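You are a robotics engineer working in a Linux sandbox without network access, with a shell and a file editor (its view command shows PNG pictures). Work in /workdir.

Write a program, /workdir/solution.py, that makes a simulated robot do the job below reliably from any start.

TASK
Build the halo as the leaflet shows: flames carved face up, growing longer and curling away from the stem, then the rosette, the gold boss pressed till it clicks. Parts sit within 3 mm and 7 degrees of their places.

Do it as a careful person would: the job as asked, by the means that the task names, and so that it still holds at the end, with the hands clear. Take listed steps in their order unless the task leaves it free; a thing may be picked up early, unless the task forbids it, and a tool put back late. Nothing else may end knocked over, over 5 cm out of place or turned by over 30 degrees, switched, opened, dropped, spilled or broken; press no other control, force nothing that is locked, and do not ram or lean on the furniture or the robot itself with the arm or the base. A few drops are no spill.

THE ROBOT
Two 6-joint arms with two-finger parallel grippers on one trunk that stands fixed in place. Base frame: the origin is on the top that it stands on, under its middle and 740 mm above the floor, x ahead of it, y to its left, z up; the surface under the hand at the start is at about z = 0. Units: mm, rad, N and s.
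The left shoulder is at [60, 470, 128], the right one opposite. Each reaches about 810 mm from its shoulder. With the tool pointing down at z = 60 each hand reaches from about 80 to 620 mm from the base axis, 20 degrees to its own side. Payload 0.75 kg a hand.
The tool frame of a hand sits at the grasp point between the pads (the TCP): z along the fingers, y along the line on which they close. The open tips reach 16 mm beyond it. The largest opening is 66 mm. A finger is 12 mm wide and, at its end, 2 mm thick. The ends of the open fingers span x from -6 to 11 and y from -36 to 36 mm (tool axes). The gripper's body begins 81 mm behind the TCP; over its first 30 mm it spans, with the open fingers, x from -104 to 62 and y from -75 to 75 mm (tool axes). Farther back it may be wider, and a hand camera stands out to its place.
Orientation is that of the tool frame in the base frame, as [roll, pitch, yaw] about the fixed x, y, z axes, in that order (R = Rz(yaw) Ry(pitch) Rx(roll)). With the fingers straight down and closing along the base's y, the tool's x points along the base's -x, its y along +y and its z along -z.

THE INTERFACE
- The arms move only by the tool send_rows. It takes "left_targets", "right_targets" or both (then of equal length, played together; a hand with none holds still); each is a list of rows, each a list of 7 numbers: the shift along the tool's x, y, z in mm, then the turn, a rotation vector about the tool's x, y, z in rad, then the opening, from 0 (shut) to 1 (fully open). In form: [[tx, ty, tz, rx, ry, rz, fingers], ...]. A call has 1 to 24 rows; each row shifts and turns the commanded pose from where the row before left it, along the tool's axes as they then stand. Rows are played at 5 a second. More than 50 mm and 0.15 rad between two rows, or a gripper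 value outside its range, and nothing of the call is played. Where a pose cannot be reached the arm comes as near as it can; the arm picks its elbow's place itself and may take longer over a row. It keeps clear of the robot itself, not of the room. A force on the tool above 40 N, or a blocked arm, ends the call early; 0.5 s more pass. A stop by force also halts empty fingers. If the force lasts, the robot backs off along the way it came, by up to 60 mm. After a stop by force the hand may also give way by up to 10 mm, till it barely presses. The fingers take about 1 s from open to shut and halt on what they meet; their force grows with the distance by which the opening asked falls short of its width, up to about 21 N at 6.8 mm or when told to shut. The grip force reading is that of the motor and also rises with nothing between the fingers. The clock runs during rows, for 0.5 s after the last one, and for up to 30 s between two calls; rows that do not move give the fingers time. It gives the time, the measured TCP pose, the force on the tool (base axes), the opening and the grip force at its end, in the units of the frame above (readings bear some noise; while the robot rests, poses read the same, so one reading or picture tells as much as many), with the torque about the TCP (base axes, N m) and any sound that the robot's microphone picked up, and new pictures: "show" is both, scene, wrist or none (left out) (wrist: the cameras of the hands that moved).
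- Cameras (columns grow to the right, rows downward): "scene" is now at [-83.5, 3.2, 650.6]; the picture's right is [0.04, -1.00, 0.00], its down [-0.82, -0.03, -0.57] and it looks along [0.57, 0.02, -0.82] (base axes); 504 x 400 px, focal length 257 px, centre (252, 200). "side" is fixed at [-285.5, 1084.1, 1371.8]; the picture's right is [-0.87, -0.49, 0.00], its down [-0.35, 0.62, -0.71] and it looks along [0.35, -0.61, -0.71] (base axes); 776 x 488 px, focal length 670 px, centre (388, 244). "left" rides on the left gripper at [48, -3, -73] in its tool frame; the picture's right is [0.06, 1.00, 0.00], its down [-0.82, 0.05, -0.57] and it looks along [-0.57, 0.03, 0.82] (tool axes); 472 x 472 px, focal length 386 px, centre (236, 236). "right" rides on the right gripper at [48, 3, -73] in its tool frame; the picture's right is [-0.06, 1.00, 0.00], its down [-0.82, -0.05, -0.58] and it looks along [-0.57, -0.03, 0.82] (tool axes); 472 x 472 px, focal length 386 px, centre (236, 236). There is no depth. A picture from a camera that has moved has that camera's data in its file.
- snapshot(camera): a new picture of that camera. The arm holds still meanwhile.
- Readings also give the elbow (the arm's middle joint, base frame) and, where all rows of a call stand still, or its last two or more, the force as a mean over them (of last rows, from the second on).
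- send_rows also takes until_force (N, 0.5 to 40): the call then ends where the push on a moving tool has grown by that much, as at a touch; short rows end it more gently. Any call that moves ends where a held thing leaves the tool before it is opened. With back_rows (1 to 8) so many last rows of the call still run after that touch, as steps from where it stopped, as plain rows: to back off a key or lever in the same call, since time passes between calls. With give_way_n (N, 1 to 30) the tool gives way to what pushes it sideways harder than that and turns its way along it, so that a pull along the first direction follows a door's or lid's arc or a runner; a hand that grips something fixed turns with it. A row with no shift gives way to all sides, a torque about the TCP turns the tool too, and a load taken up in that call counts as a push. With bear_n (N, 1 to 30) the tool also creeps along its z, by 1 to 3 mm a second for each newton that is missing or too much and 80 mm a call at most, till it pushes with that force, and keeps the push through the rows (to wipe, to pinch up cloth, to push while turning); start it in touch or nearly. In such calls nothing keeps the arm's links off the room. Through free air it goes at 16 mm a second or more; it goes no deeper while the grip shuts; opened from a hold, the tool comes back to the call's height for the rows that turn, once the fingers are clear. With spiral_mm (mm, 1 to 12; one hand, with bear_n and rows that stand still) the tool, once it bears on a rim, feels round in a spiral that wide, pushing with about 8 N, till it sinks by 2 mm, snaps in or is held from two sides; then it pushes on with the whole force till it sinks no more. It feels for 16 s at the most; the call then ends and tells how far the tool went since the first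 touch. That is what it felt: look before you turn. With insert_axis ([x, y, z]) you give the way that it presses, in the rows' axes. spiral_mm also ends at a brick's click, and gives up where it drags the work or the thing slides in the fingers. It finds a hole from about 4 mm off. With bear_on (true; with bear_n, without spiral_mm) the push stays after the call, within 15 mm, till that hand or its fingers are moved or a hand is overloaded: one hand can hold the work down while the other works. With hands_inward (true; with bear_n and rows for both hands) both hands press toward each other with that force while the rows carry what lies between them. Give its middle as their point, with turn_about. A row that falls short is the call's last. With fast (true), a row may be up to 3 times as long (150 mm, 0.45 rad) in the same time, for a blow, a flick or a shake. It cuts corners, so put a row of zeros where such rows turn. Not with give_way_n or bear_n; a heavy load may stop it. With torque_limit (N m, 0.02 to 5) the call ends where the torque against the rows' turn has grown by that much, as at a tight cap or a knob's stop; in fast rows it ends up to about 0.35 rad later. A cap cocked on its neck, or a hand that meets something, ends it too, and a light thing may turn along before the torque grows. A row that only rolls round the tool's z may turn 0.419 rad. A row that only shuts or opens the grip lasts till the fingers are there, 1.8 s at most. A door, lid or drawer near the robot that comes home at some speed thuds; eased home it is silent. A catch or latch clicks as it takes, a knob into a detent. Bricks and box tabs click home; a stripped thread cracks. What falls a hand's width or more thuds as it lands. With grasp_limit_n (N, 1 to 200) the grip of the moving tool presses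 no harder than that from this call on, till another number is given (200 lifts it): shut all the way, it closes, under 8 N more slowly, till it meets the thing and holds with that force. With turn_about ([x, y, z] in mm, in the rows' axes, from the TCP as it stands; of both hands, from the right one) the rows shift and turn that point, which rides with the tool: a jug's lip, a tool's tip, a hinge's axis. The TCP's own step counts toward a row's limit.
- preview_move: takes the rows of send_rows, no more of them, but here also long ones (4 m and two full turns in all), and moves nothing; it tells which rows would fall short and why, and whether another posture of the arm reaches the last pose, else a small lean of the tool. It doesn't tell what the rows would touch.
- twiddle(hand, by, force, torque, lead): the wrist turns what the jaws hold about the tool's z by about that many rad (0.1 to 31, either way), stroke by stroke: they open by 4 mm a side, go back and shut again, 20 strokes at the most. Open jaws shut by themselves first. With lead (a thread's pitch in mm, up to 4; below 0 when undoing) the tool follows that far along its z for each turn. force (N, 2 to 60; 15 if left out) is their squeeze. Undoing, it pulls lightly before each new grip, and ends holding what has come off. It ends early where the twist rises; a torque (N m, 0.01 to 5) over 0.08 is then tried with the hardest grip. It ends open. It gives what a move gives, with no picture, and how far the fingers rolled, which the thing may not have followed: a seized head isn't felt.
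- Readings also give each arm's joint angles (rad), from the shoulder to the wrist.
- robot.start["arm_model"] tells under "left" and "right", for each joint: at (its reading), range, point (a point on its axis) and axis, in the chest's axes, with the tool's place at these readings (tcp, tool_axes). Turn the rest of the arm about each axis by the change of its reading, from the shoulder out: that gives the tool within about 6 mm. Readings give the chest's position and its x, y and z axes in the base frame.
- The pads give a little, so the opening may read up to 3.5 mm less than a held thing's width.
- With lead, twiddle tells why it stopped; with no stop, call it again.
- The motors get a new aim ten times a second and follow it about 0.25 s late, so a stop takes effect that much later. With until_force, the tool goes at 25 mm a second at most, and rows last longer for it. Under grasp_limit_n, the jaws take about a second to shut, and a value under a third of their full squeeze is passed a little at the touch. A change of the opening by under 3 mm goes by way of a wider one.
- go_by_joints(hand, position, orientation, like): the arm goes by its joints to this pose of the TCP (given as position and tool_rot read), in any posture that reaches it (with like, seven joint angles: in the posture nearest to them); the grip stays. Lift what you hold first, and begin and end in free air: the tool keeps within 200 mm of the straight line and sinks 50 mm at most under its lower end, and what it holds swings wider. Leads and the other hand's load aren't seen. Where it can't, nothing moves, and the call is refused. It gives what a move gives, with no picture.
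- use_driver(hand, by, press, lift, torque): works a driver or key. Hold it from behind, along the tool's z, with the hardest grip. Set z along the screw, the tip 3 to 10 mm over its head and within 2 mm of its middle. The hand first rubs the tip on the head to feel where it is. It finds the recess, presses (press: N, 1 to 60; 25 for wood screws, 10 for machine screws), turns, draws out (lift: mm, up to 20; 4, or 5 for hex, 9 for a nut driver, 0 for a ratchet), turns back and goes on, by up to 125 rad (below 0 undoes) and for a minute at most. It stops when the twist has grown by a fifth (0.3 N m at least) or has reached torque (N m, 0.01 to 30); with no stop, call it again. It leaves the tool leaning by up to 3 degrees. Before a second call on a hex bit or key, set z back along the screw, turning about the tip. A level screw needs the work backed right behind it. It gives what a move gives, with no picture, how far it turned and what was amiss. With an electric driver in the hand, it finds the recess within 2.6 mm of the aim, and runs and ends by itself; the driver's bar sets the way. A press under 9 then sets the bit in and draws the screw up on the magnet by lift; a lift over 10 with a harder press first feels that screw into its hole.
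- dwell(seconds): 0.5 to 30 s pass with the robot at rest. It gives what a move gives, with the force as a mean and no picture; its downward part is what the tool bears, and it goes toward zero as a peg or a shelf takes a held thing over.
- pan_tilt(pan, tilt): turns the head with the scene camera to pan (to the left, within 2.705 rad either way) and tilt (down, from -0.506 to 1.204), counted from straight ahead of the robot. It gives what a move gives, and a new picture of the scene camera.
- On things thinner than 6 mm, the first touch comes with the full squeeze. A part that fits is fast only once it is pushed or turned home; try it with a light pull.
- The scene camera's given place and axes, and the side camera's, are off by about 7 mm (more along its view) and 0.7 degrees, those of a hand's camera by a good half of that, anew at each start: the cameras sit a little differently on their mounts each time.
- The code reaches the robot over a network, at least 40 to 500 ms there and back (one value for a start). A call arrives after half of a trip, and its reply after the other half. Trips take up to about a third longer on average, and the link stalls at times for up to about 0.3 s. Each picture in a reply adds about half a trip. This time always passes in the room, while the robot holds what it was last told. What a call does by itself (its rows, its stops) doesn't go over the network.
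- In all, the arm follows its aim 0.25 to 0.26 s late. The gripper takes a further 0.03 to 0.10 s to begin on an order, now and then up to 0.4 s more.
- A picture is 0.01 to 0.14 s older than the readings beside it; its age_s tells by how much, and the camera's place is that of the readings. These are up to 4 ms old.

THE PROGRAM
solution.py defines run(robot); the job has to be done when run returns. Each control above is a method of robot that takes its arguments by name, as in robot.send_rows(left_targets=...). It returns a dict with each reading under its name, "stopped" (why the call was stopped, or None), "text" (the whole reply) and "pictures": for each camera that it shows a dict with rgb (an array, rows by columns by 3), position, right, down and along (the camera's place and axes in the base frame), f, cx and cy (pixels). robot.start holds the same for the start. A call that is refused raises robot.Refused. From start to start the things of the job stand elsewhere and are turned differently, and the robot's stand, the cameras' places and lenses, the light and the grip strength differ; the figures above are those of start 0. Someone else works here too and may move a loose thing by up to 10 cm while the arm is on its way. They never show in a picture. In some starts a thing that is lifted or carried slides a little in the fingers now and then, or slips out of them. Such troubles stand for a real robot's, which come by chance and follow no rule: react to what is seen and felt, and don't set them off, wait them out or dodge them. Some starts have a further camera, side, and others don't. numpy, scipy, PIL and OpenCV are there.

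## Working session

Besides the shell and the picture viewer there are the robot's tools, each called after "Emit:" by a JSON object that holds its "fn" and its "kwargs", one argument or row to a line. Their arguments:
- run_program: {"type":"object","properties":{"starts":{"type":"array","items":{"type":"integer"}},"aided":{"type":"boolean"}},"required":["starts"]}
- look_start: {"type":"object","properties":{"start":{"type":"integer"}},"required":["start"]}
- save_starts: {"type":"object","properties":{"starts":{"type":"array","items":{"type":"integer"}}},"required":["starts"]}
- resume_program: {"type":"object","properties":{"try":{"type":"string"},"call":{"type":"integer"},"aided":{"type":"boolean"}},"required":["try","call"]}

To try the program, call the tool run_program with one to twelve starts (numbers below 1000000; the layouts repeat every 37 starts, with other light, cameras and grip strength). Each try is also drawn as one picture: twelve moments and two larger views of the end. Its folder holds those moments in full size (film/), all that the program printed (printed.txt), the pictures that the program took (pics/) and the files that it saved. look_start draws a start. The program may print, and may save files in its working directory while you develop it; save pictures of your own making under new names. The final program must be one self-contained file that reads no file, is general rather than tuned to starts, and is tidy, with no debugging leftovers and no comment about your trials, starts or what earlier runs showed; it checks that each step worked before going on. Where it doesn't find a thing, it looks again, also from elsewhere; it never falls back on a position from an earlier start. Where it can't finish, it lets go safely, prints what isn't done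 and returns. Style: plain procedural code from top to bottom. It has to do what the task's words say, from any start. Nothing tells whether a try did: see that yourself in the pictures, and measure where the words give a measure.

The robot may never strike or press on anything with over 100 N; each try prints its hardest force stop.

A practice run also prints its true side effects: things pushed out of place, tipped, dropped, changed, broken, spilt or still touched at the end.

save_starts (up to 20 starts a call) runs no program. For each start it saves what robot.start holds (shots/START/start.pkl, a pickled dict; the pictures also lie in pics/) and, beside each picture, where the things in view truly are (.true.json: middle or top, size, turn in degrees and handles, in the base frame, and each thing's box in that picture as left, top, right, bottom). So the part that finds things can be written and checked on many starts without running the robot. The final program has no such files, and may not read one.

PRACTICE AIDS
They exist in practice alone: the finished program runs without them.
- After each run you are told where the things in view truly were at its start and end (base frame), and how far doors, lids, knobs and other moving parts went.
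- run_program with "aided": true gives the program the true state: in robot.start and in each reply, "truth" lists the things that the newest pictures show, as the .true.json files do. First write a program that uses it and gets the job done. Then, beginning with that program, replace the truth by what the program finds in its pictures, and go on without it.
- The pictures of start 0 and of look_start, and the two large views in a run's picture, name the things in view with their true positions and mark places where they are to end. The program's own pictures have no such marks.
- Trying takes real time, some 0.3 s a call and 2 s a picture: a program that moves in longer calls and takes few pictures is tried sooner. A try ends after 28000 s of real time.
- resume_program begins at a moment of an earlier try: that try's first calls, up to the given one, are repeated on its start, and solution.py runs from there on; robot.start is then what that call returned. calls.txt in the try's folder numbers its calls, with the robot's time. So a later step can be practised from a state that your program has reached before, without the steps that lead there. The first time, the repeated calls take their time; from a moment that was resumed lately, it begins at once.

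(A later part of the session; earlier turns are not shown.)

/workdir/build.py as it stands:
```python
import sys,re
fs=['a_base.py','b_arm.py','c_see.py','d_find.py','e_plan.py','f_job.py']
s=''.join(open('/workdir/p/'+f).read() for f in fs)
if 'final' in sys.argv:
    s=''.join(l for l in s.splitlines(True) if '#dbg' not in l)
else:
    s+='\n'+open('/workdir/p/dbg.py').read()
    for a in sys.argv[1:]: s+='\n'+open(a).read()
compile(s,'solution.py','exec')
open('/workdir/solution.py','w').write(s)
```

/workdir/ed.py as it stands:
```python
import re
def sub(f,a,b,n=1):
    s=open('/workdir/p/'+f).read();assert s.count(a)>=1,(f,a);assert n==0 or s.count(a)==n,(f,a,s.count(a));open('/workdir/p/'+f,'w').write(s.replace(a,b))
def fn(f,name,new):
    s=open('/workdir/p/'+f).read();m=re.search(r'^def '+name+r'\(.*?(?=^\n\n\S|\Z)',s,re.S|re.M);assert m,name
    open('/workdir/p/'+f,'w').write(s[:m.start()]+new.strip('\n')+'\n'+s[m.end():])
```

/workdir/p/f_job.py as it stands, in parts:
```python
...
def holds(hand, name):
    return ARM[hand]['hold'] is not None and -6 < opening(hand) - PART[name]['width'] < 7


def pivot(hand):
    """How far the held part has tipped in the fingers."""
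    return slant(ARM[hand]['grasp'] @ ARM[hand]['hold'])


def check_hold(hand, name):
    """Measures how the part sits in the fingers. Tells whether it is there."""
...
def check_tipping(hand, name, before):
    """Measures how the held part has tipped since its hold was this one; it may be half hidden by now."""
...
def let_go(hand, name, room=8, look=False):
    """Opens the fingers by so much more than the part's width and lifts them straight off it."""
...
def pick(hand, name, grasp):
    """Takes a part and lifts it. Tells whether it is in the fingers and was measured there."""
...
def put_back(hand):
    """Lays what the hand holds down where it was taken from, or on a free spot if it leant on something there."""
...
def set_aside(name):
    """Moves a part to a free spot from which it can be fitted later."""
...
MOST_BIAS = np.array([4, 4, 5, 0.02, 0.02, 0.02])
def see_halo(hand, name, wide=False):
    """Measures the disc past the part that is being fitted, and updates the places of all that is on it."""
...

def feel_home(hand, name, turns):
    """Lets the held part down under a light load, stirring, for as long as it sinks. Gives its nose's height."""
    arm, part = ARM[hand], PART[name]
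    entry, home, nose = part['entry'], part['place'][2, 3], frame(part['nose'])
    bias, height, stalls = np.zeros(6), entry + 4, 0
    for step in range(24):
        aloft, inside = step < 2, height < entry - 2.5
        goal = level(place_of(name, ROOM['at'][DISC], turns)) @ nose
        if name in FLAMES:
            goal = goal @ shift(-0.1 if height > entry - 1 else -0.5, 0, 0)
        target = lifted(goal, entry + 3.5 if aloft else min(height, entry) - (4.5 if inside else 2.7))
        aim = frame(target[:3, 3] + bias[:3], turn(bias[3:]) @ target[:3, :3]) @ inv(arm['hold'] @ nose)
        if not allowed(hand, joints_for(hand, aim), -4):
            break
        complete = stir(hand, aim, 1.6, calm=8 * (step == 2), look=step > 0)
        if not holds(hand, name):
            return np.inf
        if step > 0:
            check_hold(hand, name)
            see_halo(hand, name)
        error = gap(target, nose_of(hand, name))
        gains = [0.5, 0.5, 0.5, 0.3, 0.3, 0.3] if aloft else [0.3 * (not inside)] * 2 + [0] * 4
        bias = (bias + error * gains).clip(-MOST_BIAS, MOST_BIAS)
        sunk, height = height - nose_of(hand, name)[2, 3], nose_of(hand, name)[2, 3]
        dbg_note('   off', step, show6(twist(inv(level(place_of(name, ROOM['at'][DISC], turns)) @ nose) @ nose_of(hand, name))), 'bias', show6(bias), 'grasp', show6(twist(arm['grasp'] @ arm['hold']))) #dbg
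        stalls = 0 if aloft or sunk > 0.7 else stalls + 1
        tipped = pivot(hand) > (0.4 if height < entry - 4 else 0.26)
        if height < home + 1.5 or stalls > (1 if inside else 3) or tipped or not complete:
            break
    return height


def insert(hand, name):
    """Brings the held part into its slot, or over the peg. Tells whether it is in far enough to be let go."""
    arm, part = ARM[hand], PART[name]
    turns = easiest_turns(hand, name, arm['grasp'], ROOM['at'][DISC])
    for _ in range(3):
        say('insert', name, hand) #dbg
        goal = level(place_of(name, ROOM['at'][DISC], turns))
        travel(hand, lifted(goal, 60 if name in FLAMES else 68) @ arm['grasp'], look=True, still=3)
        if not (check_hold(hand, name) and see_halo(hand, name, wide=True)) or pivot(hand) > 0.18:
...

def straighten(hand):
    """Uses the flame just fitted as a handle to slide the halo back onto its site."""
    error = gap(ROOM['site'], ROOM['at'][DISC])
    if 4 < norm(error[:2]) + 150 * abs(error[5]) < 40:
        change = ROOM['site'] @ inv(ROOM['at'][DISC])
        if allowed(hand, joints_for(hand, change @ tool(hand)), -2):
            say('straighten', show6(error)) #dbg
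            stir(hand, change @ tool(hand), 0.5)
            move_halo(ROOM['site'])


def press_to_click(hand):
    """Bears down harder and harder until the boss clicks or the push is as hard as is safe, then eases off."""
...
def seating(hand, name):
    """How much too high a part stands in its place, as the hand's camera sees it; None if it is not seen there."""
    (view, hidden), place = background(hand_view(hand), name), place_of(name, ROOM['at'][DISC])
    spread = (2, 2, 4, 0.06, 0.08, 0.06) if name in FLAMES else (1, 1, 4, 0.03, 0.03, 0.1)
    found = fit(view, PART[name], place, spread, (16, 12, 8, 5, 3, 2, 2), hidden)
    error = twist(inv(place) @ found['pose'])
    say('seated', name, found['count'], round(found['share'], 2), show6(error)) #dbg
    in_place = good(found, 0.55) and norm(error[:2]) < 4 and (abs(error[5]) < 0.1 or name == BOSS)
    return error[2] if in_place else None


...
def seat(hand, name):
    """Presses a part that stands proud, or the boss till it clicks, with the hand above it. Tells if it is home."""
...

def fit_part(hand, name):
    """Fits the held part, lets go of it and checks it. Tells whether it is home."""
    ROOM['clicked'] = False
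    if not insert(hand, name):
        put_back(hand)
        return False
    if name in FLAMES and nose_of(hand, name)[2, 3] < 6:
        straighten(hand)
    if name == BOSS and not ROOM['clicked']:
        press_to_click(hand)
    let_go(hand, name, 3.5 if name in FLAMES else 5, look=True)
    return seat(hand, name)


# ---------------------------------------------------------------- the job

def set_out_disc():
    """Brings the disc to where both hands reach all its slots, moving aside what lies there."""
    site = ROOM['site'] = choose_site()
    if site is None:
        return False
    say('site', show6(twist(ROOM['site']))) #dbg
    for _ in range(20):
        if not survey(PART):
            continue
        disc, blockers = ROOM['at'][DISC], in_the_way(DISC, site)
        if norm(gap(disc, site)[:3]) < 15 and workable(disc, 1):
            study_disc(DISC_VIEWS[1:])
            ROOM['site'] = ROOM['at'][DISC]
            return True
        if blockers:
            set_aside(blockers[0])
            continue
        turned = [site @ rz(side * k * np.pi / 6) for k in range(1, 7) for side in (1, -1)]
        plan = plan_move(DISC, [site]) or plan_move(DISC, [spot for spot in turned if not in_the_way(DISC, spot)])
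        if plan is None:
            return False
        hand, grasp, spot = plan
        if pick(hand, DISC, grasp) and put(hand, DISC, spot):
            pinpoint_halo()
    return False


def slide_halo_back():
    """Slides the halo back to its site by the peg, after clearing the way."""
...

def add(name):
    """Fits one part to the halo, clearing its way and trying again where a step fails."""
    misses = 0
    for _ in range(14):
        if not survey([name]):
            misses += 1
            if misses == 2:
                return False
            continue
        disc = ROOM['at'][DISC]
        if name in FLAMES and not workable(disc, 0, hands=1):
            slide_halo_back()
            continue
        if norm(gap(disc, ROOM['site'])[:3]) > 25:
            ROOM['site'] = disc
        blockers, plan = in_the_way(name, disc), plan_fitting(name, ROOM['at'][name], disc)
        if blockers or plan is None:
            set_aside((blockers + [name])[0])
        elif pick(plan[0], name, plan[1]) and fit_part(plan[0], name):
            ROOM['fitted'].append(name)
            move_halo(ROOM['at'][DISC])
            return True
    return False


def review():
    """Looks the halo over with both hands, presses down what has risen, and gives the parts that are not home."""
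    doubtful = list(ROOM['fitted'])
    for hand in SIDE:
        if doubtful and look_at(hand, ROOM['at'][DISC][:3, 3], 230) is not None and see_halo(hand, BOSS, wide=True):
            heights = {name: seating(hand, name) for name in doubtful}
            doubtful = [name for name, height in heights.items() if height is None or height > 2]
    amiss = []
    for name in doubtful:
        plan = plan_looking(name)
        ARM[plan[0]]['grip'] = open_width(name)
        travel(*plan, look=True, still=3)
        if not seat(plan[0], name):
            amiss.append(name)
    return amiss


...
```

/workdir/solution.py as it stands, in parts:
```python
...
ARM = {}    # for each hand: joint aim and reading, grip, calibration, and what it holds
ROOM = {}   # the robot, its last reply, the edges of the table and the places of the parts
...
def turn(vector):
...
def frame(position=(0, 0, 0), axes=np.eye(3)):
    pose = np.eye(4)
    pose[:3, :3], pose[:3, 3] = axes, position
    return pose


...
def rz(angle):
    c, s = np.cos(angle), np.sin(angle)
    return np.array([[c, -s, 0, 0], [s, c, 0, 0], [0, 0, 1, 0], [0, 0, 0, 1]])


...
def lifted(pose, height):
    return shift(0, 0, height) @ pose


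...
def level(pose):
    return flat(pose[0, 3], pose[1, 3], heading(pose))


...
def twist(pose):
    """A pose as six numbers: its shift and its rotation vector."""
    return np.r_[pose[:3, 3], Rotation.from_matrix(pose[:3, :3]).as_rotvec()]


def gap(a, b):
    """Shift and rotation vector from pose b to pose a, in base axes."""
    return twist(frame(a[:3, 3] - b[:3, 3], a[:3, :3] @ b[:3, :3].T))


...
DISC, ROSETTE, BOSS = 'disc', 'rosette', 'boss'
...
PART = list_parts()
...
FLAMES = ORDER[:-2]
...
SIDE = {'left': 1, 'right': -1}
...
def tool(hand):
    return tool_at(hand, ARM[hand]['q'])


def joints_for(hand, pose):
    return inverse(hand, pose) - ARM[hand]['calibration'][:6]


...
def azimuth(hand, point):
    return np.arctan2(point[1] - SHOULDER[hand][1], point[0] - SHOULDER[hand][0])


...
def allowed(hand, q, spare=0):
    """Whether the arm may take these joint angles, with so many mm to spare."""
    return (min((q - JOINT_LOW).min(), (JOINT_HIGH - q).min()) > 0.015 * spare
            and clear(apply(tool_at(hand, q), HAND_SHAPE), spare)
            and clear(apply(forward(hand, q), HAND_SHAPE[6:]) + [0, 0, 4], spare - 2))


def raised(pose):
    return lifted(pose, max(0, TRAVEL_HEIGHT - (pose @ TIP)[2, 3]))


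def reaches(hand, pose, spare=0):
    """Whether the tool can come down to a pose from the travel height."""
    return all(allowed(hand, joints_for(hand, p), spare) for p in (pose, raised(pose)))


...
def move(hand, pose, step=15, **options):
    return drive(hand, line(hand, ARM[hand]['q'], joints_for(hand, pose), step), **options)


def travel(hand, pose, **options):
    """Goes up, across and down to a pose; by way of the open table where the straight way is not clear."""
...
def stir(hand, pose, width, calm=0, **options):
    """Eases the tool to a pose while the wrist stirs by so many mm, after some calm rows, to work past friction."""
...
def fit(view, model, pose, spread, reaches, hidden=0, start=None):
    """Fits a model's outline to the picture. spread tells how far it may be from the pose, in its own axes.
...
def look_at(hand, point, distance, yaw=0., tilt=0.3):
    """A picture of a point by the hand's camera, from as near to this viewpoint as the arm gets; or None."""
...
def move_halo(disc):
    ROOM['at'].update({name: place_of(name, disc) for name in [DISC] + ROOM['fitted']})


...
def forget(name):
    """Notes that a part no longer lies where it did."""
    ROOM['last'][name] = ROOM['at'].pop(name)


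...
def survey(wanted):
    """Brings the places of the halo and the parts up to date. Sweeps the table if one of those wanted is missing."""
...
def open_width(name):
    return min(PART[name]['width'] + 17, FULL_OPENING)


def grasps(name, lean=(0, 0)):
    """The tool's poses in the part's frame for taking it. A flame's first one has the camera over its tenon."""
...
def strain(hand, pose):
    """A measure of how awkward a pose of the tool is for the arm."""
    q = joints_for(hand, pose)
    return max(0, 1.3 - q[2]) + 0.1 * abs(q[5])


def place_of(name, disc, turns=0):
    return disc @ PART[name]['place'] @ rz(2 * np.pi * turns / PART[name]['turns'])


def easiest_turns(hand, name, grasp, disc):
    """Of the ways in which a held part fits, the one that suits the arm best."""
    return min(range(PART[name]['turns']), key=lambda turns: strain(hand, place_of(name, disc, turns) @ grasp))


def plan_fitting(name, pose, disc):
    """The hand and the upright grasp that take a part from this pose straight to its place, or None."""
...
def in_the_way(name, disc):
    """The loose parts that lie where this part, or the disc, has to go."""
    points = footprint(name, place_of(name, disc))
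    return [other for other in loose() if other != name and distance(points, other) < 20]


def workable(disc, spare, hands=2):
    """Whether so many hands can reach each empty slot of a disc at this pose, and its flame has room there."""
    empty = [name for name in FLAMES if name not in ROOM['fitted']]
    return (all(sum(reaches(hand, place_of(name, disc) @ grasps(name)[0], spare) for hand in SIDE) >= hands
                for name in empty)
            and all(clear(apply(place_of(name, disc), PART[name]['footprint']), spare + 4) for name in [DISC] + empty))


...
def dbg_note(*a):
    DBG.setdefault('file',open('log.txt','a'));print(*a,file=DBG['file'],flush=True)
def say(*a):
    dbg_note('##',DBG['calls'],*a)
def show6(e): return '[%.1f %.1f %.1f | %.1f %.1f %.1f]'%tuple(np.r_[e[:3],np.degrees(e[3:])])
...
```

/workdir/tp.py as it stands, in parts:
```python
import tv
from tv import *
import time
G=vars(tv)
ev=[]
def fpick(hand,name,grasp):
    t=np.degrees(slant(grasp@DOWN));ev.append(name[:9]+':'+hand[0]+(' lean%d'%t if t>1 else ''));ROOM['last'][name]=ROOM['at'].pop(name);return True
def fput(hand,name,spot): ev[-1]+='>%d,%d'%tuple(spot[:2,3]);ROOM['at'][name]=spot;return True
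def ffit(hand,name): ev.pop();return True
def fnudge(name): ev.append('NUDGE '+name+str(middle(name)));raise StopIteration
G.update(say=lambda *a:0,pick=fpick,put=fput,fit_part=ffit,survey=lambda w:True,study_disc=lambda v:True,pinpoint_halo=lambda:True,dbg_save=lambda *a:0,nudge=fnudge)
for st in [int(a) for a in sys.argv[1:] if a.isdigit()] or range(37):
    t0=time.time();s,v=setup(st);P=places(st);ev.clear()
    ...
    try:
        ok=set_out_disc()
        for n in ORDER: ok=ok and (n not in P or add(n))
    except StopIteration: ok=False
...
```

```bash
cd /workdir && python3 - <<'E'
from ed import *
fn('f_job.py','nose_of','''
def astray(hand, name, turns):
    """How far the nose of the held part is from where it belongs, in base axes."""
    nose = frame(PART[name]['nose'])
    return gap(tool(hand) @ ARM[hand]['hold'] @ nose, place_of(name, ROOM['at'][DISC], turns) @ nose)
''')
fn('f_job.py','feel_home','''
def feel_home(hand, name, turns):
    """Lines the held part up and lets it down under a light load, stirring, for as long as it sinks.

    A push makes the soft arm slide outward, so the aim goes inward with it. Gives how high the part still stands.
    """
    arm, entry, nose = ARM[hand], PART[name]['entry'], frame(PART[name]['nose'])
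    inward = rz(azimuth(hand, ROOM['at'][DISC][:3, 3]))[:3, 0] * -0.45
    hold, off, bias, stalls, corrections = arm['hold'], astray(hand, name, turns), np.zeros(6), 0, 0
    for step in range(28):
        height = off[2]
        aloft, inside = height > entry + 1, height < entry - 2.5
        lining_up = step == 0 or (not inside and norm(off[:2]) > (1.1 + 0.1 * corrections if aloft else 2.2))
        push = 0 if lining_up else 2 if aloft else 4.5 if inside else 2.7
        wanted = (entry + 3 if aloft else height + 1) if lining_up else min(height, entry) - push
        goal = lifted(place_of(name, ROOM['at'][DISC], turns), wanted) @ nose
        aim = frame(goal[:3, 3] + bias[:3] + inward * min(push, 2.7), turn(bias[3:]) @ goal[:3, :3])
        aim = aim @ inv(arm['hold'] @ nose)
        if not allowed(hand, joints_for(hand, aim), -4):
            break
        touching = not (lining_up and aloft)
        complete = stir(hand, aim, 1.6, calm=8 * (aloft and touching), look=touching)
        if touching and holds(hand, name):
            if not check_tipping(hand, name, hold) and check_hold(hand, name):
                hold = arm['hold']
            see_halo(hand, name)
        if not holds(hand, name):
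            break
        off = astray(hand, name, turns)
        if off[2] > entry + 1:
            gains = [0.5, 0.5, 0.5, 0.3, 0.3, 0.3]
        else:
            gains = [0.35 * (off[2] > entry - 2.5 and not aloft)] * 2 + [0] * 4
        bias = (bias - (off - [0, 0, wanted, 0, 0, 0]) * gains).clip(-MOST_BIAS, MOST_BIAS)
        dbg_note('   off', step, 'L' if lining_up else 'P', show6(twist(inv(place_of(name, ROOM['at'][DISC], turns) @ nose) @ tool(hand) @ arm['hold'] @ nose)), 'out %.1f' % (off[:3] @ inward / -0.45), 'bias', bias[:3], 'grasp', show6(twist(arm['grasp'] @ arm['hold']))) #dbg
        corrections += lining_up
        stalls = 0 if height - off[2] > 0.7 else stalls + (not lining_up)
        tipped = pivot(hand) > (0.4 if off[2] < entry - 2.5 else 0.26)
        if off[2] < 1.5 or stalls > (1 if off[2] < entry - 8 else 3) or corrections > 12 or tipped or not complete:
            break
    return off[2]
''')
fn('f_job.py','insert','''
def insert(hand, name, turns):
    """Brings the held part into its slot, or over the peg. Tells whether it is in far enough to be let go."""
    arm, entry = ARM[hand], PART[name]['entry']
    for _ in range(3):
        say('insert', name, hand) #dbg
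        above = lifted(place_of(name, ROOM['at'][DISC], turns), entry + 35)
        travel(hand, raised(above @ arm['grasp']), look=True, still=3)
        if not (check_hold(hand, name) and see_halo(hand, name, wide=True)) or pivot(hand) > 0.18:
            return False
        pose = place_of(name, ROOM['at'][DISC], turns) @ inv(arm['hold'])
        if not reaches(hand, pose, -3):
            return False
        move(hand, lifted(pose, entry + 8), 8, still=0)
        if feel_home(hand, name, turns) < entry - 4 or not holds(hand, name):
            return holds(hand, name)
        stalled = tool(hand)
        move(hand, lifted(stalled, 16), 3, look=True)
        if holds(hand, name) and not see_halo(hand, name):
            # The halo has come up with the part, so the part is in.
            say('hooked') #dbg
            move(hand, stalled, 3)
            return True
    return False
''')
fn('f_job.py','straighten','''
def straighten(hand):
    """Uses the flame just fitted as a handle to slide the halo back onto its site."""
    error = gap(ROOM['site'], ROOM['at'][DISC])
    if 4 < norm(error[:2]) + 150 * abs(error[5]) < 40:
        change = level(ROOM['site']) @ inv(level(ROOM['at'][DISC]))
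        if allowed(hand, joints_for(hand, change @ tool(hand)), -2):
            say('straighten', show6(error)) #dbg
            stir(hand, change @ tool(hand), 0.5)
            move_halo(change @ ROOM['at'][DISC])
''')
sub('f_job.py',"    found = fit(view, PART[name], place, spread, (16, 12, 8, 5, 3, 2, 2), hidden)\n    error","    found = max((fit(view, PART[name], place, spread, (16, 12, 8, 5, 3, 2, 2), hidden, lifted(place, height))\n                 for height in (0, 7)), key=lambda result: result['count'])\n    error")
fn('f_job.py','fit_part','''
def fit_part(hand, name):
    """Fits the held part, lets go of it and checks it. Tells whether it is home."""
    ROOM['clicked'] = False
    turns = easiest_turns(hand, name, ARM[hand]['grasp'], ROOM['at'][DISC])
    if not insert(hand, name, turns):
        put_back(hand)
        return False
    if name in FLAMES and astray(hand, name, turns)[2] < 6:
        straighten(hand)
    if name == BOSS and not ROOM['clicked']:
        press_to_click(hand)
    ROOM['last'][name] = tool(hand) @ ARM[hand]['hold']
    let_go(hand, name, 3.5 if name in FLAMES else 5, look=True)
    return seat(hand, name)


def reseat(name):
    """Goes back to a part that is in its place, or nearly, and seats it. Tells whether it is home."""
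    poses = [lifted(place_of(name, ROOM['at'][DISC]) @ grasp, 45)
             for grasp in grasps(name)[:1 if name in FLAMES else None]]
    hand, pose = min(((hand, pose) for hand in SIDE for pose in poses),
                     key=lambda plan: strain(*plan) + 10 * (not reaches(*plan)))
    ARM[hand]['grip'] = open_width(name)
    travel(hand, pose, look=True, still=3)
    return seat(hand, name)
''')
fn('f_job.py','plan_looking','XXXX')
sub('f_job.py','XXXX\n\n\n','')
fn('f_job.py','review','''
def review():
    """Looks the halo over with both hands, presses down what has risen, and gives the parts that are not home."""
    doubtful = list(ROOM['fitted'])
    for hand in SIDE:
        if doubtful and look_at(hand, ROOM['at'][DISC][:3, 3], 230) is not None and see_halo(hand, BOSS, wide=True):
            heights = {name: seating(hand, name) for name in doubtful}
            doubtful = [name for name, height in heights.items() if height is None or height > 2]
    return [name for name in doubtful if not reseat(name)]
''')
fn('f_job.py','add','''
def add(name):
    """Fits one part to the halo, clearing its way and trying again where a step fails."""
    misses = 0
    for attempt in range(14):
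        if not survey([name]):
            misses += 1
            if misses == 2:
                return False
            continue
        disc, done = ROOM['at'][DISC], False
        if name in FLAMES and not workable(disc, 0, hands=1):
            slide_halo_back()
            continue
        if norm(gap(disc, ROOM['site'])[:3]) > 25:
            ROOM['site'] = level(disc)
        blockers, plan = in_the_way(name, disc), plan_fitting(name, ROOM['at'][name], disc)
        if norm(gap(ROOM['at'][name], place_of(name, disc))[:2]) < 4 and attempt % 3:
            forget(name)
            done = reseat(name)
        elif blockers or plan is None:
            set_aside((blockers + [name])[0])
        else:
            done = pick(plan[0], name, plan[1]) and fit_part(plan[0], name)
        if done:
            ROOM['fitted'].append(name)
            move_halo(ROOM['at'][DISC])
            return True
    return False
''')
sub('f_job.py',"            ROOM['site'] = ROOM['at'][DISC]\n","            ROOM['site'] = level(ROOM['at'][DISC])\n")
E
python3 build.py && grep -n "nose_of\|aim known\|plan_looking" solution.py; timeout 550 python3 tp.py 0 6 11 31 8 13 14 29 36 10 2>&1 | cut -c1-330
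```

```text
0 True 8s 18 ['left tiny:l>286,197', 'rosette:r>290,-190', 'disc:r>200,0', 'crown fla:r>195,-254']
6 False 6s 18 ['right med:l>277,199', 'rosette:r>270,-190', 'disc:r>200,0', 'NUDGE right long flame[ 593.6 -269.6    7. ]']
11 True 8s 18 ['right lon:l>273,222', 'disc:r lean11>200,0', 'crown fla:r lean8>394,-409', 'boss:l>230,190', 'left long:l>389,212', 'left medi:l>294,215', 'right med:l>397,379']
31 True 6s 162 ['disc:r>200,0', 'crown fla:r>394,-409', 'left shor:r>363,-300']
8 True 8s 126 ['boss:l>290,190', 'disc:r>200,0', 'crown fla:r lean13>378,-352', 'left shor:r lean11>299,-216', 'right tin:r lean11>364,-295']
13 True 7s 18 ['disc:l>200,0', 'left medi:l>354,271', 'right sho:l>297,208', 'right tin:r lean11>388,-337']
14 True 7s 18 ['disc:l>200,0', 'crown fla:r lean22>394,-409', 'right lon:r>402,-388', 'right med:l lean11>273,189']
29 True 6s 18 ['disc:r>200,0']
36 True 9s 18 ['disc:l>200,0', 'crown fla:r>152,-220', 'right lon:r lean11>367,-290', 'left shor:r lean11>363,-300', 'left tiny:l>362,290', 'right tin:r>388,-337', 'boss:l lean11>390,330']
10 True 6s 54 ['disc:l>220,0', 'crown fla:r>213,-254']
```

Emit:
{"fn": "run_program", "kwargs": {
  "starts": [5,6],
  "aided": true
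}}

```text
start 5: the program ran to its end; ended at 1175 s after 352 calls; force stops 0; side effects: none; picture: runs/025_start5/film.png
truly, at the start (base frame, mm): halo disc middle [319.0, -10.0, 19.0], turned -90.0 degrees; crown flame middle [443.0, -141.0, 8.0], turned -166.0 degrees; left long flame middle [389.0, 144.0, 8.0], turned -36.0 degrees; right long flame middle [263.0, -394.0, 8.0], turned 9.0 degrees; left medium flame middle [467.0, 277.0, 8.0], turned 147.0 degrees; right medium flame middle [336.0, -132.0, 8.0], turned -78.0 degrees; left short flame middle [408.0, -227.0, 8.0], turned -90.0 degrees; right short flame middle [256.0, 113.0, 8.0], turned 105.0 degrees; left tiny flame middle [344.0, 350.0, 8.0], turned -119.0 degrees; right tiny flame middle [160.0, -104.0, 8.0], turned 22.0 degrees; lotus rosette middle [328.0, -233.0, 7.0], turned -62.0 degrees; lantern roof middle [365.0, 545.0, 32.0], turned -90.0 degrees; bud finial middle [240.0, 450.0, 21.0], turned -90.0 degrees; battery candle middle [240.0, 650.0, 31.0], turned -90.0 degrees; lantern base middle [335.0, 790.0, 20.0], turned -90.0 degrees; lantern leaflet middle [618.0, 790.0, 133.0], turned -90.0 degrees
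truly, at the end (base frame, mm): halo disc middle [218.0, -15.0, 19.0], turned 68.0 degrees; crown flame middle [103.0, 32.0, 8.0], turned 157.0 degrees; left long flame middle [104.0, -24.0, 8.0], turned -166.0 degrees; right long flame middle [143.0, 71.0, 8.0], turned 121.0 degrees; left medium flame middle [137.0, -70.0, 8.0], turned -130.0 degrees; right medium flame middle [199.0, 80.0, 8.0], turned 85.0 degrees; left short flame middle [187.0, -86.0, 8.0], turned -93.0 degrees; right short flame middle [245.0, 56.0, 8.0], turned 49.0 degrees; left tiny flame middle [233.0, -70.0, 8.0], turned -57.0 degrees; right tiny flame middle [265.0, 21.0, 14.0], turned 58.0 degrees; lotus rosette middle [328.0, -233.0, 7.0], turned -62.0 degrees; gold boss middle [471.0, 96.0, 9.0], turned 167.0 degrees; bud finial middle [240.0, 450.0, 21.0], turned -90.0 degrees; lantern roof middle [365.0, 545.0, 32.0], turned -90.0 degrees; battery candle middle [240.0, 650.0, 31.0], turned -90.0 degrees; lantern base middle [335.0, 790.0, 20.0], turned -90.0 degrees
Not done: right tiny flame, rosette, boss

start 6: the program ran to its end; ended at 1599 s after 498 calls; force stops 0; side effects: none; picture: runs/025_start6/film.png
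truly, at the start (base frame, mm): halo disc middle [363.0, -49.0, 19.0], turned 137.0 degrees; crown flame middle [446.0, -379.0, 8.0], turned -19.0 degrees; left long flame middle [385.0, 171.0, 8.0], turned -90.0 degrees; right long flame middle [600.0, -271.0, 8.0], turned -9.0 degrees; left medium flame middle [405.0, 271.0, 8.0], turned -154.0 degrees; right medium flame middle [188.0, 79.0, 8.0], turned -169.0 degrees; left short flame middle [191.0, -340.0, 8.0], turned 67.0 degrees; right short flame middle [203.0, 347.0, 8.0], turned 7.0 degrees; left tiny flame middle [88.0, 146.0, 8.0], turned 170.0 degrees; right tiny flame middle [99.0, -229.0, 8.0], turned 170.0 degrees; lotus rosette middle [176.0, -107.0, 7.0], turned -143.0 degrees; gold boss middle [491.0, 298.0, 9.0], turned -177.0 degrees; halo leaflet middle [596.0, -10.0, 133.0], turned -89.0 degrees
truly, at the end (base frame, mm): halo disc middle [186.0, -22.0, 19.0], turned -70.0 degrees; crown flame middle [304.0, 20.0, 8.0], turned 20.0 degrees; left long flame middle [266.0, 61.0, 8.0], turned 56.0 degrees; right long flame middle [300.0, -35.0, 8.0], turned -16.0 degrees; left medium flame middle [211.0, 73.0, 8.0], turned 91.0 degrees; right medium flame middle [265.0, -79.0, 8.0], turned -52.0 degrees; left short flame middle [163.0, 52.0, 8.0], turned 127.0 degrees; right short flame middle [214.0, -93.0, 8.0], turned -88.0 degrees; left tiny flame middle [140.0, 10.0, 8.0], turned 163.0 degrees; right tiny flame middle [170.0, -75.0, 8.0], turned -125.0 degrees; lotus rosette middle [211.0, -13.0, 23.0], turned -116.0 degrees; gold boss middle [211.0, -13.0, 38.0], turned 127.0 degrees; bud finial middle [240.0, 450.0, 21.0], turned -90.0 degrees; lantern roof middle [365.0, 545.0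, 32.0], turned -90.0 degrees; battery candle middle [240.0, 650.0, 31.0], turned -90.0 degrees; lantern base middle [335.0, 790.0, 20.0], turned -90.0 degrees
Not done: boss
```

```bash
cd /workdir; cat > lg.sh <<'E'
#!/bin/bash
# brief log of a run
grep -h "^##\|STOP\|head cal" $1/log.txt | grep -v "saved" | cut -c1-${2:-150}; cat $1/printed.txt | tail -8
E
chmod +x lg.sh; ./lg.sh runs/025_start5 | grep -v "head cal"; grep "head cal" runs/025_start5/log.txt | head -4
```

```text
## 34 site [200.0 0.0 0.0 | 0.0 0.0 162.0]
## 36 pick right tiny flame right [16.0 1.2 18.5 | 0.0 0.0 0.0]
## 41 put right tiny flame right [247.6 -197.6 0.0 | 0.0 0.0 55.8]
## 47 pick disc right [1.8 3.0 36.0 | 0.0 0.0 60.0]
## 52 put disc right [200.0 0.0 0.0 | 0.0 0.0 162.0]
## 78 pick crown flame right [16.0 0.0 18.5 | 0.0 0.0 0.0]
## 84 insert crown flame right
## 99 straighten [-2.1 -2.9 1.6 | 0.0 0.0 1.5]
## 102 seated crown flame 167 0.98 [0.2 0.1 -0.9 | 0.5 1.2 0.4]
## 105 pick left long flame left [16.0 -1.2 18.5 | 0.0 0.0 0.0]
## 111 pick left long flame left [16.0 -1.2 18.5 | 0.0 0.0 0.0]
## 115 insert left long flame left
## 133 straighten [-1.4 -6.5 0.1 | 0.0 0.0 1.2]
## 136 seated left long flame 191 0.99 [-0.5 0.1 4.1 | 0.4 3.2 -0.2]
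## 139 pressed left long flame [1.9 -0.1 1.3 | -0.4 -0.0 0.3]
## 141 seated left long flame 188 1.0 [-0.2 0.0 0.5 | 0.2 0.1 -0.4]
## 144 pick right long flame right [16.0 1.2 18.5 | 0.0 0.0 0.0]
## 149 insert right long flame right
## 159 straighten [-2.2 -3.1 1.8 | 0.0 0.0 -1.8]
## 162 seated right long flame 175 0.92 [-0.1 -0.3 0.3 | 0.1 1.7 -0.6]
## 165 pick left medium flame left [9.0 -1.2 18.5 | 0.0 0.0 180.0]
## 170 put left medium flame left [354.0 271.6 0.0 | 0.0 0.0 7.3]
## 178 pick left medium flame left [16.0 -1.2 18.5 | 0.0 0.0 0.0]
## 183 insert left medium flame left
## 191 straighten [-1.9 -4.4 -0.1 | 0.0 0.0 0.8]
## 194 seated left medium flame 136 0.94 [-0.5 0.3 1.1 | 0.9 0.5 0.3]
## 196 pick right medium flame right [16.0 1.2 18.5 | 0.0 0.0 0.0]
## 201 insert right medium flame right
## 213 seated right medium flame 133 0.96 [-0.3 -0.2 1.2 | -0.5 1.1 -1.5]
## 215 pick left short flame right [16.0 -1.2 18.5 | 0.0 0.0 0.0]
## 220 insert left short flame right
## 236 straighten [-3.6 -9.2 0.3 | 0.0 0.0 -0.8]
## 239 seated left short flame 154 0.98 [0.0 0.5 0.2 | 0.9 4.0 -0.5]
## 241 pick right short flame left [9.0 1.2 18.5 | 0.0 0.0 180.0]
## 246 put right short flame left [277.8 189.2 0.0 | 0.0 0.0 -10.5]
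## 253 pick right short flame left [16.0 1.2 18.5 | 0.0 0.0 0.0]
## 258 insert right short flame left
## 272 straighten [2.1 -7.6 0.3 | 0.0 0.0 1.1]
## 275 seated right short flame 149 0.97 [-0.6 -0.0 -0.2 | 2.1 2.7 0.2]
## 277 pick left tiny flame left [16.0 -1.2 18.5 | 0.0 0.0 0.0]
## 283 insert left tiny flame left
## 292 straighten [2.9 -7.3 -0.2 | 0.0 0.0 1.2]
## 295 seated left tiny flame 120 0.99 [-0.3 -0.2 4.6 | -1.7 2.1 -0.0]
## 298 pressed left tiny flame [0.8 -0.9 0.8 | -0.6 -0.3 0.1]
## 300 seated left tiny flame 127 0.97 [-0.3 -0.6 1.2 | -3.3 1.7 -0.7]
## 302 pick right tiny flame right [16.0 1.2 18.5 | 0.0 0.0 0.0]
## 307 insert right tiny flame right
## 322 seated right tiny flame 65 0.55 [-1.1 -1.7 12.9 | -9.5 -1.4 0.4]
## 325 pressed right tiny flame [-5.3 3.4 -0.4 | 0.9 -0.1 0.7]
## 327 seated right tiny flame 49 0.35 [1.5 -4.5 3.9 | -1.7 8.5 14.5]
## 331 made out right tiny flame [267.6 11.7 1.8 | 25.1 -0.3 28.4]
## 331 nudge right tiny flame left [37.  15.3  0. ]
## 337 sweep [267.6  11.7   1.8] [('right tiny flame', ([265.0, 21.0, 14.0], 58.0, 'tilt', 64, [-17.0, 45.0]))]
## 339 made out right tiny flame [258.7 35.2 8.7 | -50.4 49.1 -84.1]
## 351 TRUE crown flame [-0.2 0.1 0.0 | 0.0 0.0 -1.0] tilt 0 [0.0, 16.0]
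## 351 TRUE left long flame [-0.2 0.1 0.0 | 0.0 0.0 0.0] tilt 0 [0.0, 16.0]
## 351 TRUE right long flame [-0.4 -0.4 0.0 | 0.0 0.0 -1.0] tilt 0 [0.0, 16.0]
## 351 TRUE left medium flame [0.4 0.0 0.0 | 0.0 0.0 0.0] tilt 0 [0.0, 16.0]
## 351 TRUE right medium flame [-0.4 -0.8 0.0 | 0.0 0.0 -1.0] tilt 0 [0.0, 16.0]
## 351 TRUE left short flame [0.5 -0.2 0.0 | 0.0 0.0 1.0] tilt 0 [0.0, 16.0]
## 351 TRUE right short flame [-0.7 -0.8 0.0 | 0.0 0.0 -1.0] tilt 0 [0.0, 16.0]
## 351 TRUE left tiny flame [0.7 -0.3 0.0 | 0.0 0.0 1.0] tilt 0 [0.0, 16.0]
## 351 TRUE right tiny flame [3.9 0.9 -17.0 | 0.0 0.0 44.0] tilt 64 [-17.0, 45.0]
## 351 TRUE rosette [-209.7 160.9 -16.0 | 0.0 0.0 5.0] tilt 0 [0.0, 13.0]
## 351 TRUE boss [-219.0 -197.7 -29.0 | 0.0 0.0 9.0] tilt 0 [0.0, 17.0]
## 351 END real 1104 s cpu 119 s
Not done: right tiny flame, rosette, boss
   head cal 11 [-0.3 3.9 -10.4 | 0.1 0.0 -0.2] 0.87 0.33 wall -564.0 723.0 [717, 717, 516, 516, 516, 516, 516, 516, 516, 516, 516, 723, 723, 723]
   head cal 11 [-0.3 2.0 -0.8 | 0.1 0.0 -0.0] 0.34 0.32 wall -570.0 723.0 [723, 723, 516, 516, 516, 516, 516, 516, 516, 516, 516, 723, 723, 723]
   head cal 11 [-0.2 1.1 0.2 | 0.1 0.0 -0.0] 0.27 0.27 wall -573.0 726.0 [726, 723, 516, 516, 516, 516, 516, 516, 516, 516, 516, 726, 726, 726]
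   head cal 11 [-0.3 1.1 0.3 | 0.1 0.0 -0.0] 0.28 0.28 wall -573.0 729.0 [726, 726, 516, 516, 516, 516, 516, 516, 516, 516, 516, 729, 726, 726]
```

```bash
cd /workdir && ./lg.sh runs/025_start6 | grep -v "head cal"; grep "head cal" runs/025_start6/log.txt | sed -n '1p;3p;10p'
```

```text
## 33 site [200.0 0.0 0.0 | 0.0 0.0 18.0]
## 37 pick rosette right [3.2 1.3 18.5 | 0.0 0.0 22.5]
## 43 put rosette right [270.0 -190.0 0.0 | 0.0 0.0 53.1]
## 51 pick right medium flame left [16.0 1.2 18.5 | 0.0 0.0 0.0]
## 58 put right medium flame left [277.3 199.8 0.0 | 0.0 0.0 -50.6]
## 65 pick disc right [-3.5 0.0 36.0 | 0.0 0.0 180.0]
## 70 put disc right [200.0 0.0 0.0 | 0.0 0.0 18.0]
## 96 pick crown flame right [16.0 0.0 18.5 | 0.0 0.0 0.0]
## 101 insert crown flame right
## 115 straighten [-2.3 1.9 -0.4 | 0.0 0.0 1.4]
## 118 seated crown flame 174 1.0 [0.2 -0.2 2.1 | -0.5 2.9 -0.1]
## 121 pressed crown flame [0.6 2.2 0.1 | 0.5 -0.3 -0.1]
## 123 seated crown flame 171 1.0 [0.6 -0.1 -1.3 | -0.2 0.5 0.0]
## 125 pick left long flame left [16.0 -1.2 18.5 | 0.0 0.0 0.0]
## 130 insert left long flame left
## 144 straighten [-0.6 -0.0 0.3 | 0.0 0.0 -3.6]
## 147 seated left long flame 177 1.0 [0.4 0.0 -0.1 | -0.6 0.2 1.0]
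## 151 nudge right long flame right [-37.   15.3   0. ]
## 160 nudge right long flame right [-40.   0.   0.]
## 169 nudge right long flame right [-37.  -15.3   0. ]
## 178 pick right long flame right [16.0 1.2 18.5 | 0.0 0.0 0.0]
## 182 insert right long flame right
## 196 straighten [3.8 -3.6 -0.9 | 0.0 0.0 -1.8]
## 199 seated right long flame 190 1.0 [0.2 -0.1 -0.6 | 1.2 0.9 -0.8]
## 201 pick left medium flame left [16.0 -1.2 18.5 | 0.0 0.0 0.0]
## 207 insert left medium flame left
## 219 straighten [0.8 -1.6 0.2 | 0.0 0.0 -1.7]
## 222 seated left medium flame 139 0.98 [-0.4 0.2 3.4 | 1.0 2.8 0.6]
## 225 pressed left medium flame [-0.3 -1.9 -0.2 | -0.6 -0.3 -0.3]
## 227 seated left medium flame 136 0.99 [-0.1 0.1 0.6 | 0.8 0.2 0.7]
## 229 pick right medium flame left [16.0 1.2 18.5 | 0.0 0.0 0.0]
## 234 insert right medium flame left
## 241 straighten [0.7 -1.0 0.1 | 0.0 0.0 -1.2]
## 244 seated right medium flame 138 0.98 [-0.0 -0.1 0.4 | 0.3 0.6 -1.5]
## 246 pick left short flame right [22.0 -1.2 17.9 | 0.0 22.9 0.0]
## 251 put left short flame right [358.2 -293.4 0.0 | 0.0 0.0 30.1]
## 259 pick left short flame right [16.0 -1.2 18.5 | 0.0 0.0 0.0]
## 263 insert left short flame right
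## 277 straighten [-8.4 3.8 -0.8 | 0.0 0.0 -2.6]
## 280 seated left short flame 140 0.99 [-0.3 -0.1 1.8 | -1.0 4.0 -0.4]
## 283 pressed left short flame [-0.1 3.7 0.1 | 0.5 -0.3 -0.2]
## 285 seated left short flame 141 0.97 [-0.1 -0.3 -0.8 | -1.6 1.8 0.1]
## 287 pick right short flame left [16.0 1.2 18.5 | 0.0 0.0 0.0]
## 292 insert right short flame left
## 298 straighten [-4.7 -3.2 0.3 | 0.0 0.0 -0.3]
## 301 seated right short flame 153 0.99 [-0.1 0.0 -0.8 | 2.0 1.2 -0.3]
## 304 pick left tiny flame left [16.0 -1.2 18.5 | 0.0 0.0 0.0]
## 310 insert left tiny flame left
## 319 straighten [-4.6 -1.9 -0.3 | 0.0 0.0 -0.5]
## 322 seated left tiny flame 95 0.97 [0.5 0.1 0.4 | -0.6 -0.3 -0.2]
## 327 pick right tiny flame right [16.0 1.2 18.5 | 0.0 0.0 0.0]
## 332 insert right tiny flame right
## 343 straighten [-3.1 -1.1 -0.2 | 0.0 0.0 -2.1]
## 346 seated right tiny flame 99 0.98 [0.4 -0.0 0.3 | 0.6 -0.3 -0.6]
## 349 pick rosette right [3.2 1.3 18.5 | 0.0 0.0 22.5]
## 354 insert rosette right
## 367 seated rosette 155 0.94 [-0.3 -0.0 -1.2 | 0.7 -0.1 -0.8]
## 369 pick boss left [3.0 -1.8 19.5 | 0.0 0.0 -30.0]
## 375 insert boss left
## 383 bear 6 False [204.5  -8.4  31.4] [1.8, -7.0, 6.3]
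## 384 bear 12 False [204.9  -9.3  31.4] [1.2, -5.0, 11.2]
## 385 bear 18 False [205.3 -10.3  29.9] [0.0, -1.5, 16.0]
## 386 bear 24 False [205.7 -10.8  29.8] [-0.6, 2.9, 20.9]
## 387 bear 30 False [206.2 -12.   29.6] [-1.0, 4.0, 26.7]
## 388 bear 36 False [206.8 -14.2  29.7] [-3.0, 8.6, 32.6]
## 391 seated boss 138 0.93 [-0.1 0.4 2.1 | 0.9 -2.2 2.1]
## 395 bear 6 False [205.8  -8.2  46.7] [0.8, -2.7, 11.7]
## 396 bear 12 False [205.9  -8.2  46.6] [0.3, -0.6, 16.9]
## 397 bear 18 False [206.5  -9.7  46.6] [-1.3, 3.6, 21.3]
## 398 bear 24 False [207.  -11.   46.7] [-2.0, 5.9, 28.7]
## 399 bear 30 False [207.4 -13.1  46.3] [-1.3, 4.0, 35.8]
## 400 pressed boss [1.1 0.6 1.4 | -0.5 -0.2 -0.1]
## 402 seated boss 143 0.92 [-0.0 0.4 1.5 | -0.6 -0.7 1.1]
## 406 bear 6 False [206.5  -9.9  46.5] [-2.1, 5.8, 8.2]
## 407 bear 12 False [207.3 -11.6  46.6] [-0.6, -1.3, 16.7]
## 408 bear 18 False [207.7 -12.5  46.3] [-1.1, 4.9, 21.3]
## 409 bear 24 False [208.  -13.8  46.4] [-1.3, 4.0, 29.2]
## 410 bear 30 False [208.3 -15.2  46.4] [-2.1, 4.8, 33.8]
## 411 pressed boss [1.3 -0.6 1.1 | -0.5 -0.1 -0.1]
## 413 seated boss 148 0.96 [-0.1 0.1 1.1 | -0.7 -0.1 -0.8]
## 417 bear 6 False [208.8 -14.3  46.5] [1.0, -4.4, 9.5]
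## 418 bear 12 False [208.8 -14.3  46.5] [-0.2, -1.5, 16.3]
## 419 bear 18 False [209.2 -15.6  46.6] [-1.5, 4.0, 22.8]
## 420 bear 24 False [209.6 -16.5  46.6] [-1.9, 4.6, 28.3]
## 421 bear 30 False [210.3 -18.3  46.3] [-2.4, 5.9, 33.3]
## 422 pressed boss [1.8 0.5 0.8 | -0.4 -0.1 -0.0]
## 424 seated boss 140 0.96 [-0.1 0.0 0.9 | -0.2 -0.5 5.8]
## 428 sweep [203.8  -7.6  28.4] [('boss', ([210.0, -14.0, 38.0], 127.0, 'tilt', 0, [29.0, 46.0]))]
## 429 sweep [198.1 -18.8   6.6] [('boss', ([210.0, -14.0, 38.0], 127.0, 'tilt', 0, [29.0, 46.0]))]
## 430 made out boss [209.7 -10.9 16.6 | -0.0 -0.2 9.4]
## 430 nudge boss right [-15.3 -37.    0. ]
## 436 sweep [209.7 -10.9  16.6] [('boss', ([211.0, -13.0, 38.0], 127.0, 'tilt', 0, [29.0, 46.0]))]
## 438 sweep [198.1 -18.8   6.6] [('boss', ([211.0, -13.0, 38.0], 127.0, 'tilt', 0, [29.0, 46.0]))]
## 439 sweep [237.6 453.1   7. ] [('boss', ([211.0, -13.0, 38.0], 127.0, 'tilt', 0, [29.0, 46.0]))]
## 442 sweep [ 150. -400.    7.] [('boss', ([211.0, -13.0, 38.0], 127.0, 'tilt', 0, [29.0, 46.0]))]
## 445 sweep [ 320. -400.    7.] [('boss', ([211.0, -13.0, 38.0], 127.0, 'tilt', 0, [29.0, 46.0]))]
## 446 sweep [ 490. -400.    7.] [('boss', ([211.0, -13.0, 38.0], 127.0, 'tilt', 0, [29.0, 46.0]))]
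## 447 sweep [ 150. -240.    7.] [('boss', ([211.0, -13.0, 38.0], 127.0, 'tilt', 0, [29.0, 46.0]))]
## 448 sweep [ 320. -240.    7.] [('boss', ([211.0, -13.0, 38.0], 127.0, 'tilt', 0, [29.0, 46.0]))]
## 449 sweep [ 490. -240.    7.] [('boss', ([211.0, -13.0, 38.0], 127.0, 'tilt', 0, [29.0, 46.0]))]
## 450 sweep [150. -80.   7.] [('boss', ([211.0, -13.0, 38.0], 127.0, 'tilt', 0, [29.0, 46.0]))]
## 451 sweep [320. -80.   7.] [('boss', ([211.0, -13.0, 38.0], 127.0, 'tilt', 0, [29.0, 46.0]))]
## 452 sweep [490. -80.   7.] [('boss', ([211.0, -13.0, 38.0], 127.0, 'tilt', 0, [29.0, 46.0]))]
## 453 sweep [150.  80.   7.] [('boss', ([211.0, -13.0, 38.0], 127.0, 'tilt', 0, [29.0, 46.0]))]
## 456 sweep [320.  80.   7.] [('boss', ([211.0, -13.0, 38.0], 127.0, 'tilt', 0, [29.0, 46.0]))]
## 457 sweep [490.  80.   7.] [('boss', ([211.0, -13.0, 38.0], 127.0, 'tilt', 0, [29.0, 46.0]))]
## 458 sweep [150. 240.   7.] [('boss', ([211.0, -13.0, 38.0], 127.0, 'tilt', 0, [29.0, 46.0]))]
## 459 sweep [320. 240.   7.] [('boss', ([211.0, -13.0, 38.0], 127.0, 'tilt', 0, [29.0, 46.0]))]
## 460 sweep [490. 240.   7.] [('boss', ([211.0, -13.0, 38.0], 127.0, 'tilt', 0, [29.0, 46.0]))]
## 461 sweep [150. 400.   7.] [('boss', ([211.0, -13.0, 38.0], 127.0, 'tilt', 0, [29.0, 46.0]))]
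## 462 sweep [320. 400.   7.] [('boss', ([211.0, -13.0, 38.0], 127.0, 'tilt', 0, [29.0, 46.0]))]
## 463 sweep [490. 400.   7.] [('boss', ([211.0, -13.0, 38.0], 127.0, 'tilt', 0, [29.0, 46.0]))]
## 468 sweep [209.7 -10.9  16.6] [('boss', ([211.0, -13.0, 38.0], 127.0, 'tilt', 0, [29.0, 46.0]))]
## 469 sweep [198.1 -18.8   6.6] [('boss', ([211.0, -13.0, 38.0], 127.0, 'tilt', 0, [29.0, 46.0]))]
## 470 sweep [ 558.  -327.7    7. ] [('boss', ([211.0, -13.0, 38.0], 127.0, 'tilt', 0, [29.0, 46.0]))]
## 471 sweep [237.8 453.4   7. ] [('boss', ([211.0, -13.0, 38.0], 127.0, 'tilt', 0, [29.0, 46.0]))]
## 474 sweep [ 150. -400.    7.] [('boss', ([211.0, -13.0, 38.0], 127.0, 'tilt', 0, [29.0, 46.0]))]
## 477 sweep [ 320. -400.    7.] [('boss', ([211.0, -13.0, 38.0], 127.0, 'tilt', 0, [29.0, 46.0]))]
## 478 sweep [ 490. -400.    7.] [('boss', ([211.0, -13.0, 38.0], 127.0, 'tilt', 0, [29.0, 46.0]))]
## 479 sweep [ 150. -240.    7.] [('boss', ([211.0, -13.0, 38.0], 127.0, 'tilt', 0, [29.0, 46.0]))]
## 480 sweep [ 320. -240.    7.] [('boss', ([211.0, -13.0, 38.0], 127.0, 'tilt', 0, [29.0, 46.0]))]
## 481 sweep [ 490. -240.    7.] [('boss', ([211.0, -13.0, 38.0], 127.0, 'tilt', 0, [29.0, 46.0]))]
## 482 sweep [150. -80.   7.] [('boss', ([211.0, -13.0, 38.0], 127.0, 'tilt', 0, [29.0, 46.0]))]
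## 483 sweep [320. -80.   7.] [('boss', ([211.0, -13.0, 38.0], 127.0, 'tilt', 0, [29.0, 46.0]))]
## 484 sweep [490. -80.   7.] [('boss', ([211.0, -13.0, 38.0], 127.0, 'tilt', 0, [29.0, 46.0]))]
## 485 sweep [150.  80.   7.] [('boss', ([211.0, -13.0, 38.0], 127.0, 'tilt', 0, [29.0, 46.0]))]
## 488 sweep [320.  80.   7.] [('boss', ([211.0, -13.0, 38.0], 127.0, 'tilt', 0, [29.0, 46.0]))]
## 489 sweep [490.  80.   7.] [('boss', ([211.0, -13.0, 38.0], 127.0, 'tilt', 0, [29.0, 46.0]))]
## 490 sweep [150. 240.   7.] [('boss', ([211.0, -13.0, 38.0], 127.0, 'tilt', 0, [29.0, 46.0]))]
## 491 sweep [320. 240.   7.] [('boss', ([211.0, -13.0, 38.0], 127.0, 'tilt', 0, [29.0, 46.0]))]
## 492 sweep [490. 240.   7.] [('boss', ([211.0, -13.0, 38.0], 127.0, 'tilt', 0, [29.0, 46.0]))]
## 493 sweep [150. 400.   7.] [('boss', ([211.0, -13.0, 38.0], 127.0, 'tilt', 0, [29.0, 46.0]))]
## 494 sweep [320. 400.   7.] [('boss', ([211.0, -13.0, 38.0], 127.0, 'tilt', 0, [29.0, 46.0]))]
## 495 sweep [490. 400.   7.] [('boss', ([211.0, -13.0, 38.0], 127.0, 'tilt', 0, [29.0, 46.0]))]
## 497 TRUE crown flame [0.8 -0.9 0.0 | 0.0 0.0 -0.0] tilt 0 [0.0, 16.0]
## 497 TRUE left long flame [0.5 -1.0 0.0 | 0.0 0.0 0.0] tilt 0 [0.0, 16.0]
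## 497 TRUE right long flame [0.2 -0.0 0.0 | 0.0 0.0 -0.0] tilt 0 [0.0, 16.0]
## 497 TRUE left medium flame [0.3 -1.2 0.0 | 0.0 0.0 -1.0] tilt 0 [0.0, 16.0]
## 497 TRUE right medium flame [-0.3 0.4 0.0 | 0.0 0.0 -0.0] tilt 0 [0.0, 16.0]
## 497 TRUE left short flame [0.1 -1.1 0.0 | 0.0 0.0 -1.0] tilt 0 [0.0, 16.0]
## 497 TRUE right short flame [-0.5 -0.5 0.0 | 0.0 0.0 -0.0] tilt 0 [0.0, 16.0]
## 497 TRUE left tiny flame [-0.8 -1.6 0.0 | 0.0 0.0 -1.0] tilt 0 [0.0, 16.0]
## 497 TRUE right tiny flame [-1.0 0.2 0.0 | 0.0 0.0 -1.0] tilt 0 [0.0, 16.0]
## 497 TRUE rosette [0.6 -0.1 0.0 | -0.0 -0.0 -1.0] tilt 0 [16.0, 29.0]
## 497 TRUE boss [0.6 -0.1 0.0 | 0.0 0.0 17.0] tilt 0 [29.0, 46.0]
## 497 END real 1578 s cpu 128 s
Not done: boss
   head cal 11 [3.3 -2.9 17.1 | -0.2 -0.0 -0.6] 2.01 0.35 wall -591.0 747.0 [744, 747, 504, 504, 504, 504, 504, 504, 504, 504, 504, 747, 747, 747]
   head cal 11 [0.4 -0.8 0.0 | -0.1 -0.0 -0.0] 0.33 0.33 wall -576.0 735.0 [735, 735, 501, 498, 498, 498, 498, 495, 495, 495, 495, 729, 729, 726]
   head cal 9 [-0.5 0.7 -0.0 | 0.1 0.0 -0.0] 0.3 0.29 wall -576.0 735.0 [732, 531, 527, 522, 516, 513, 507, 501, 501, 501, 735, 726, 726, 726]
```

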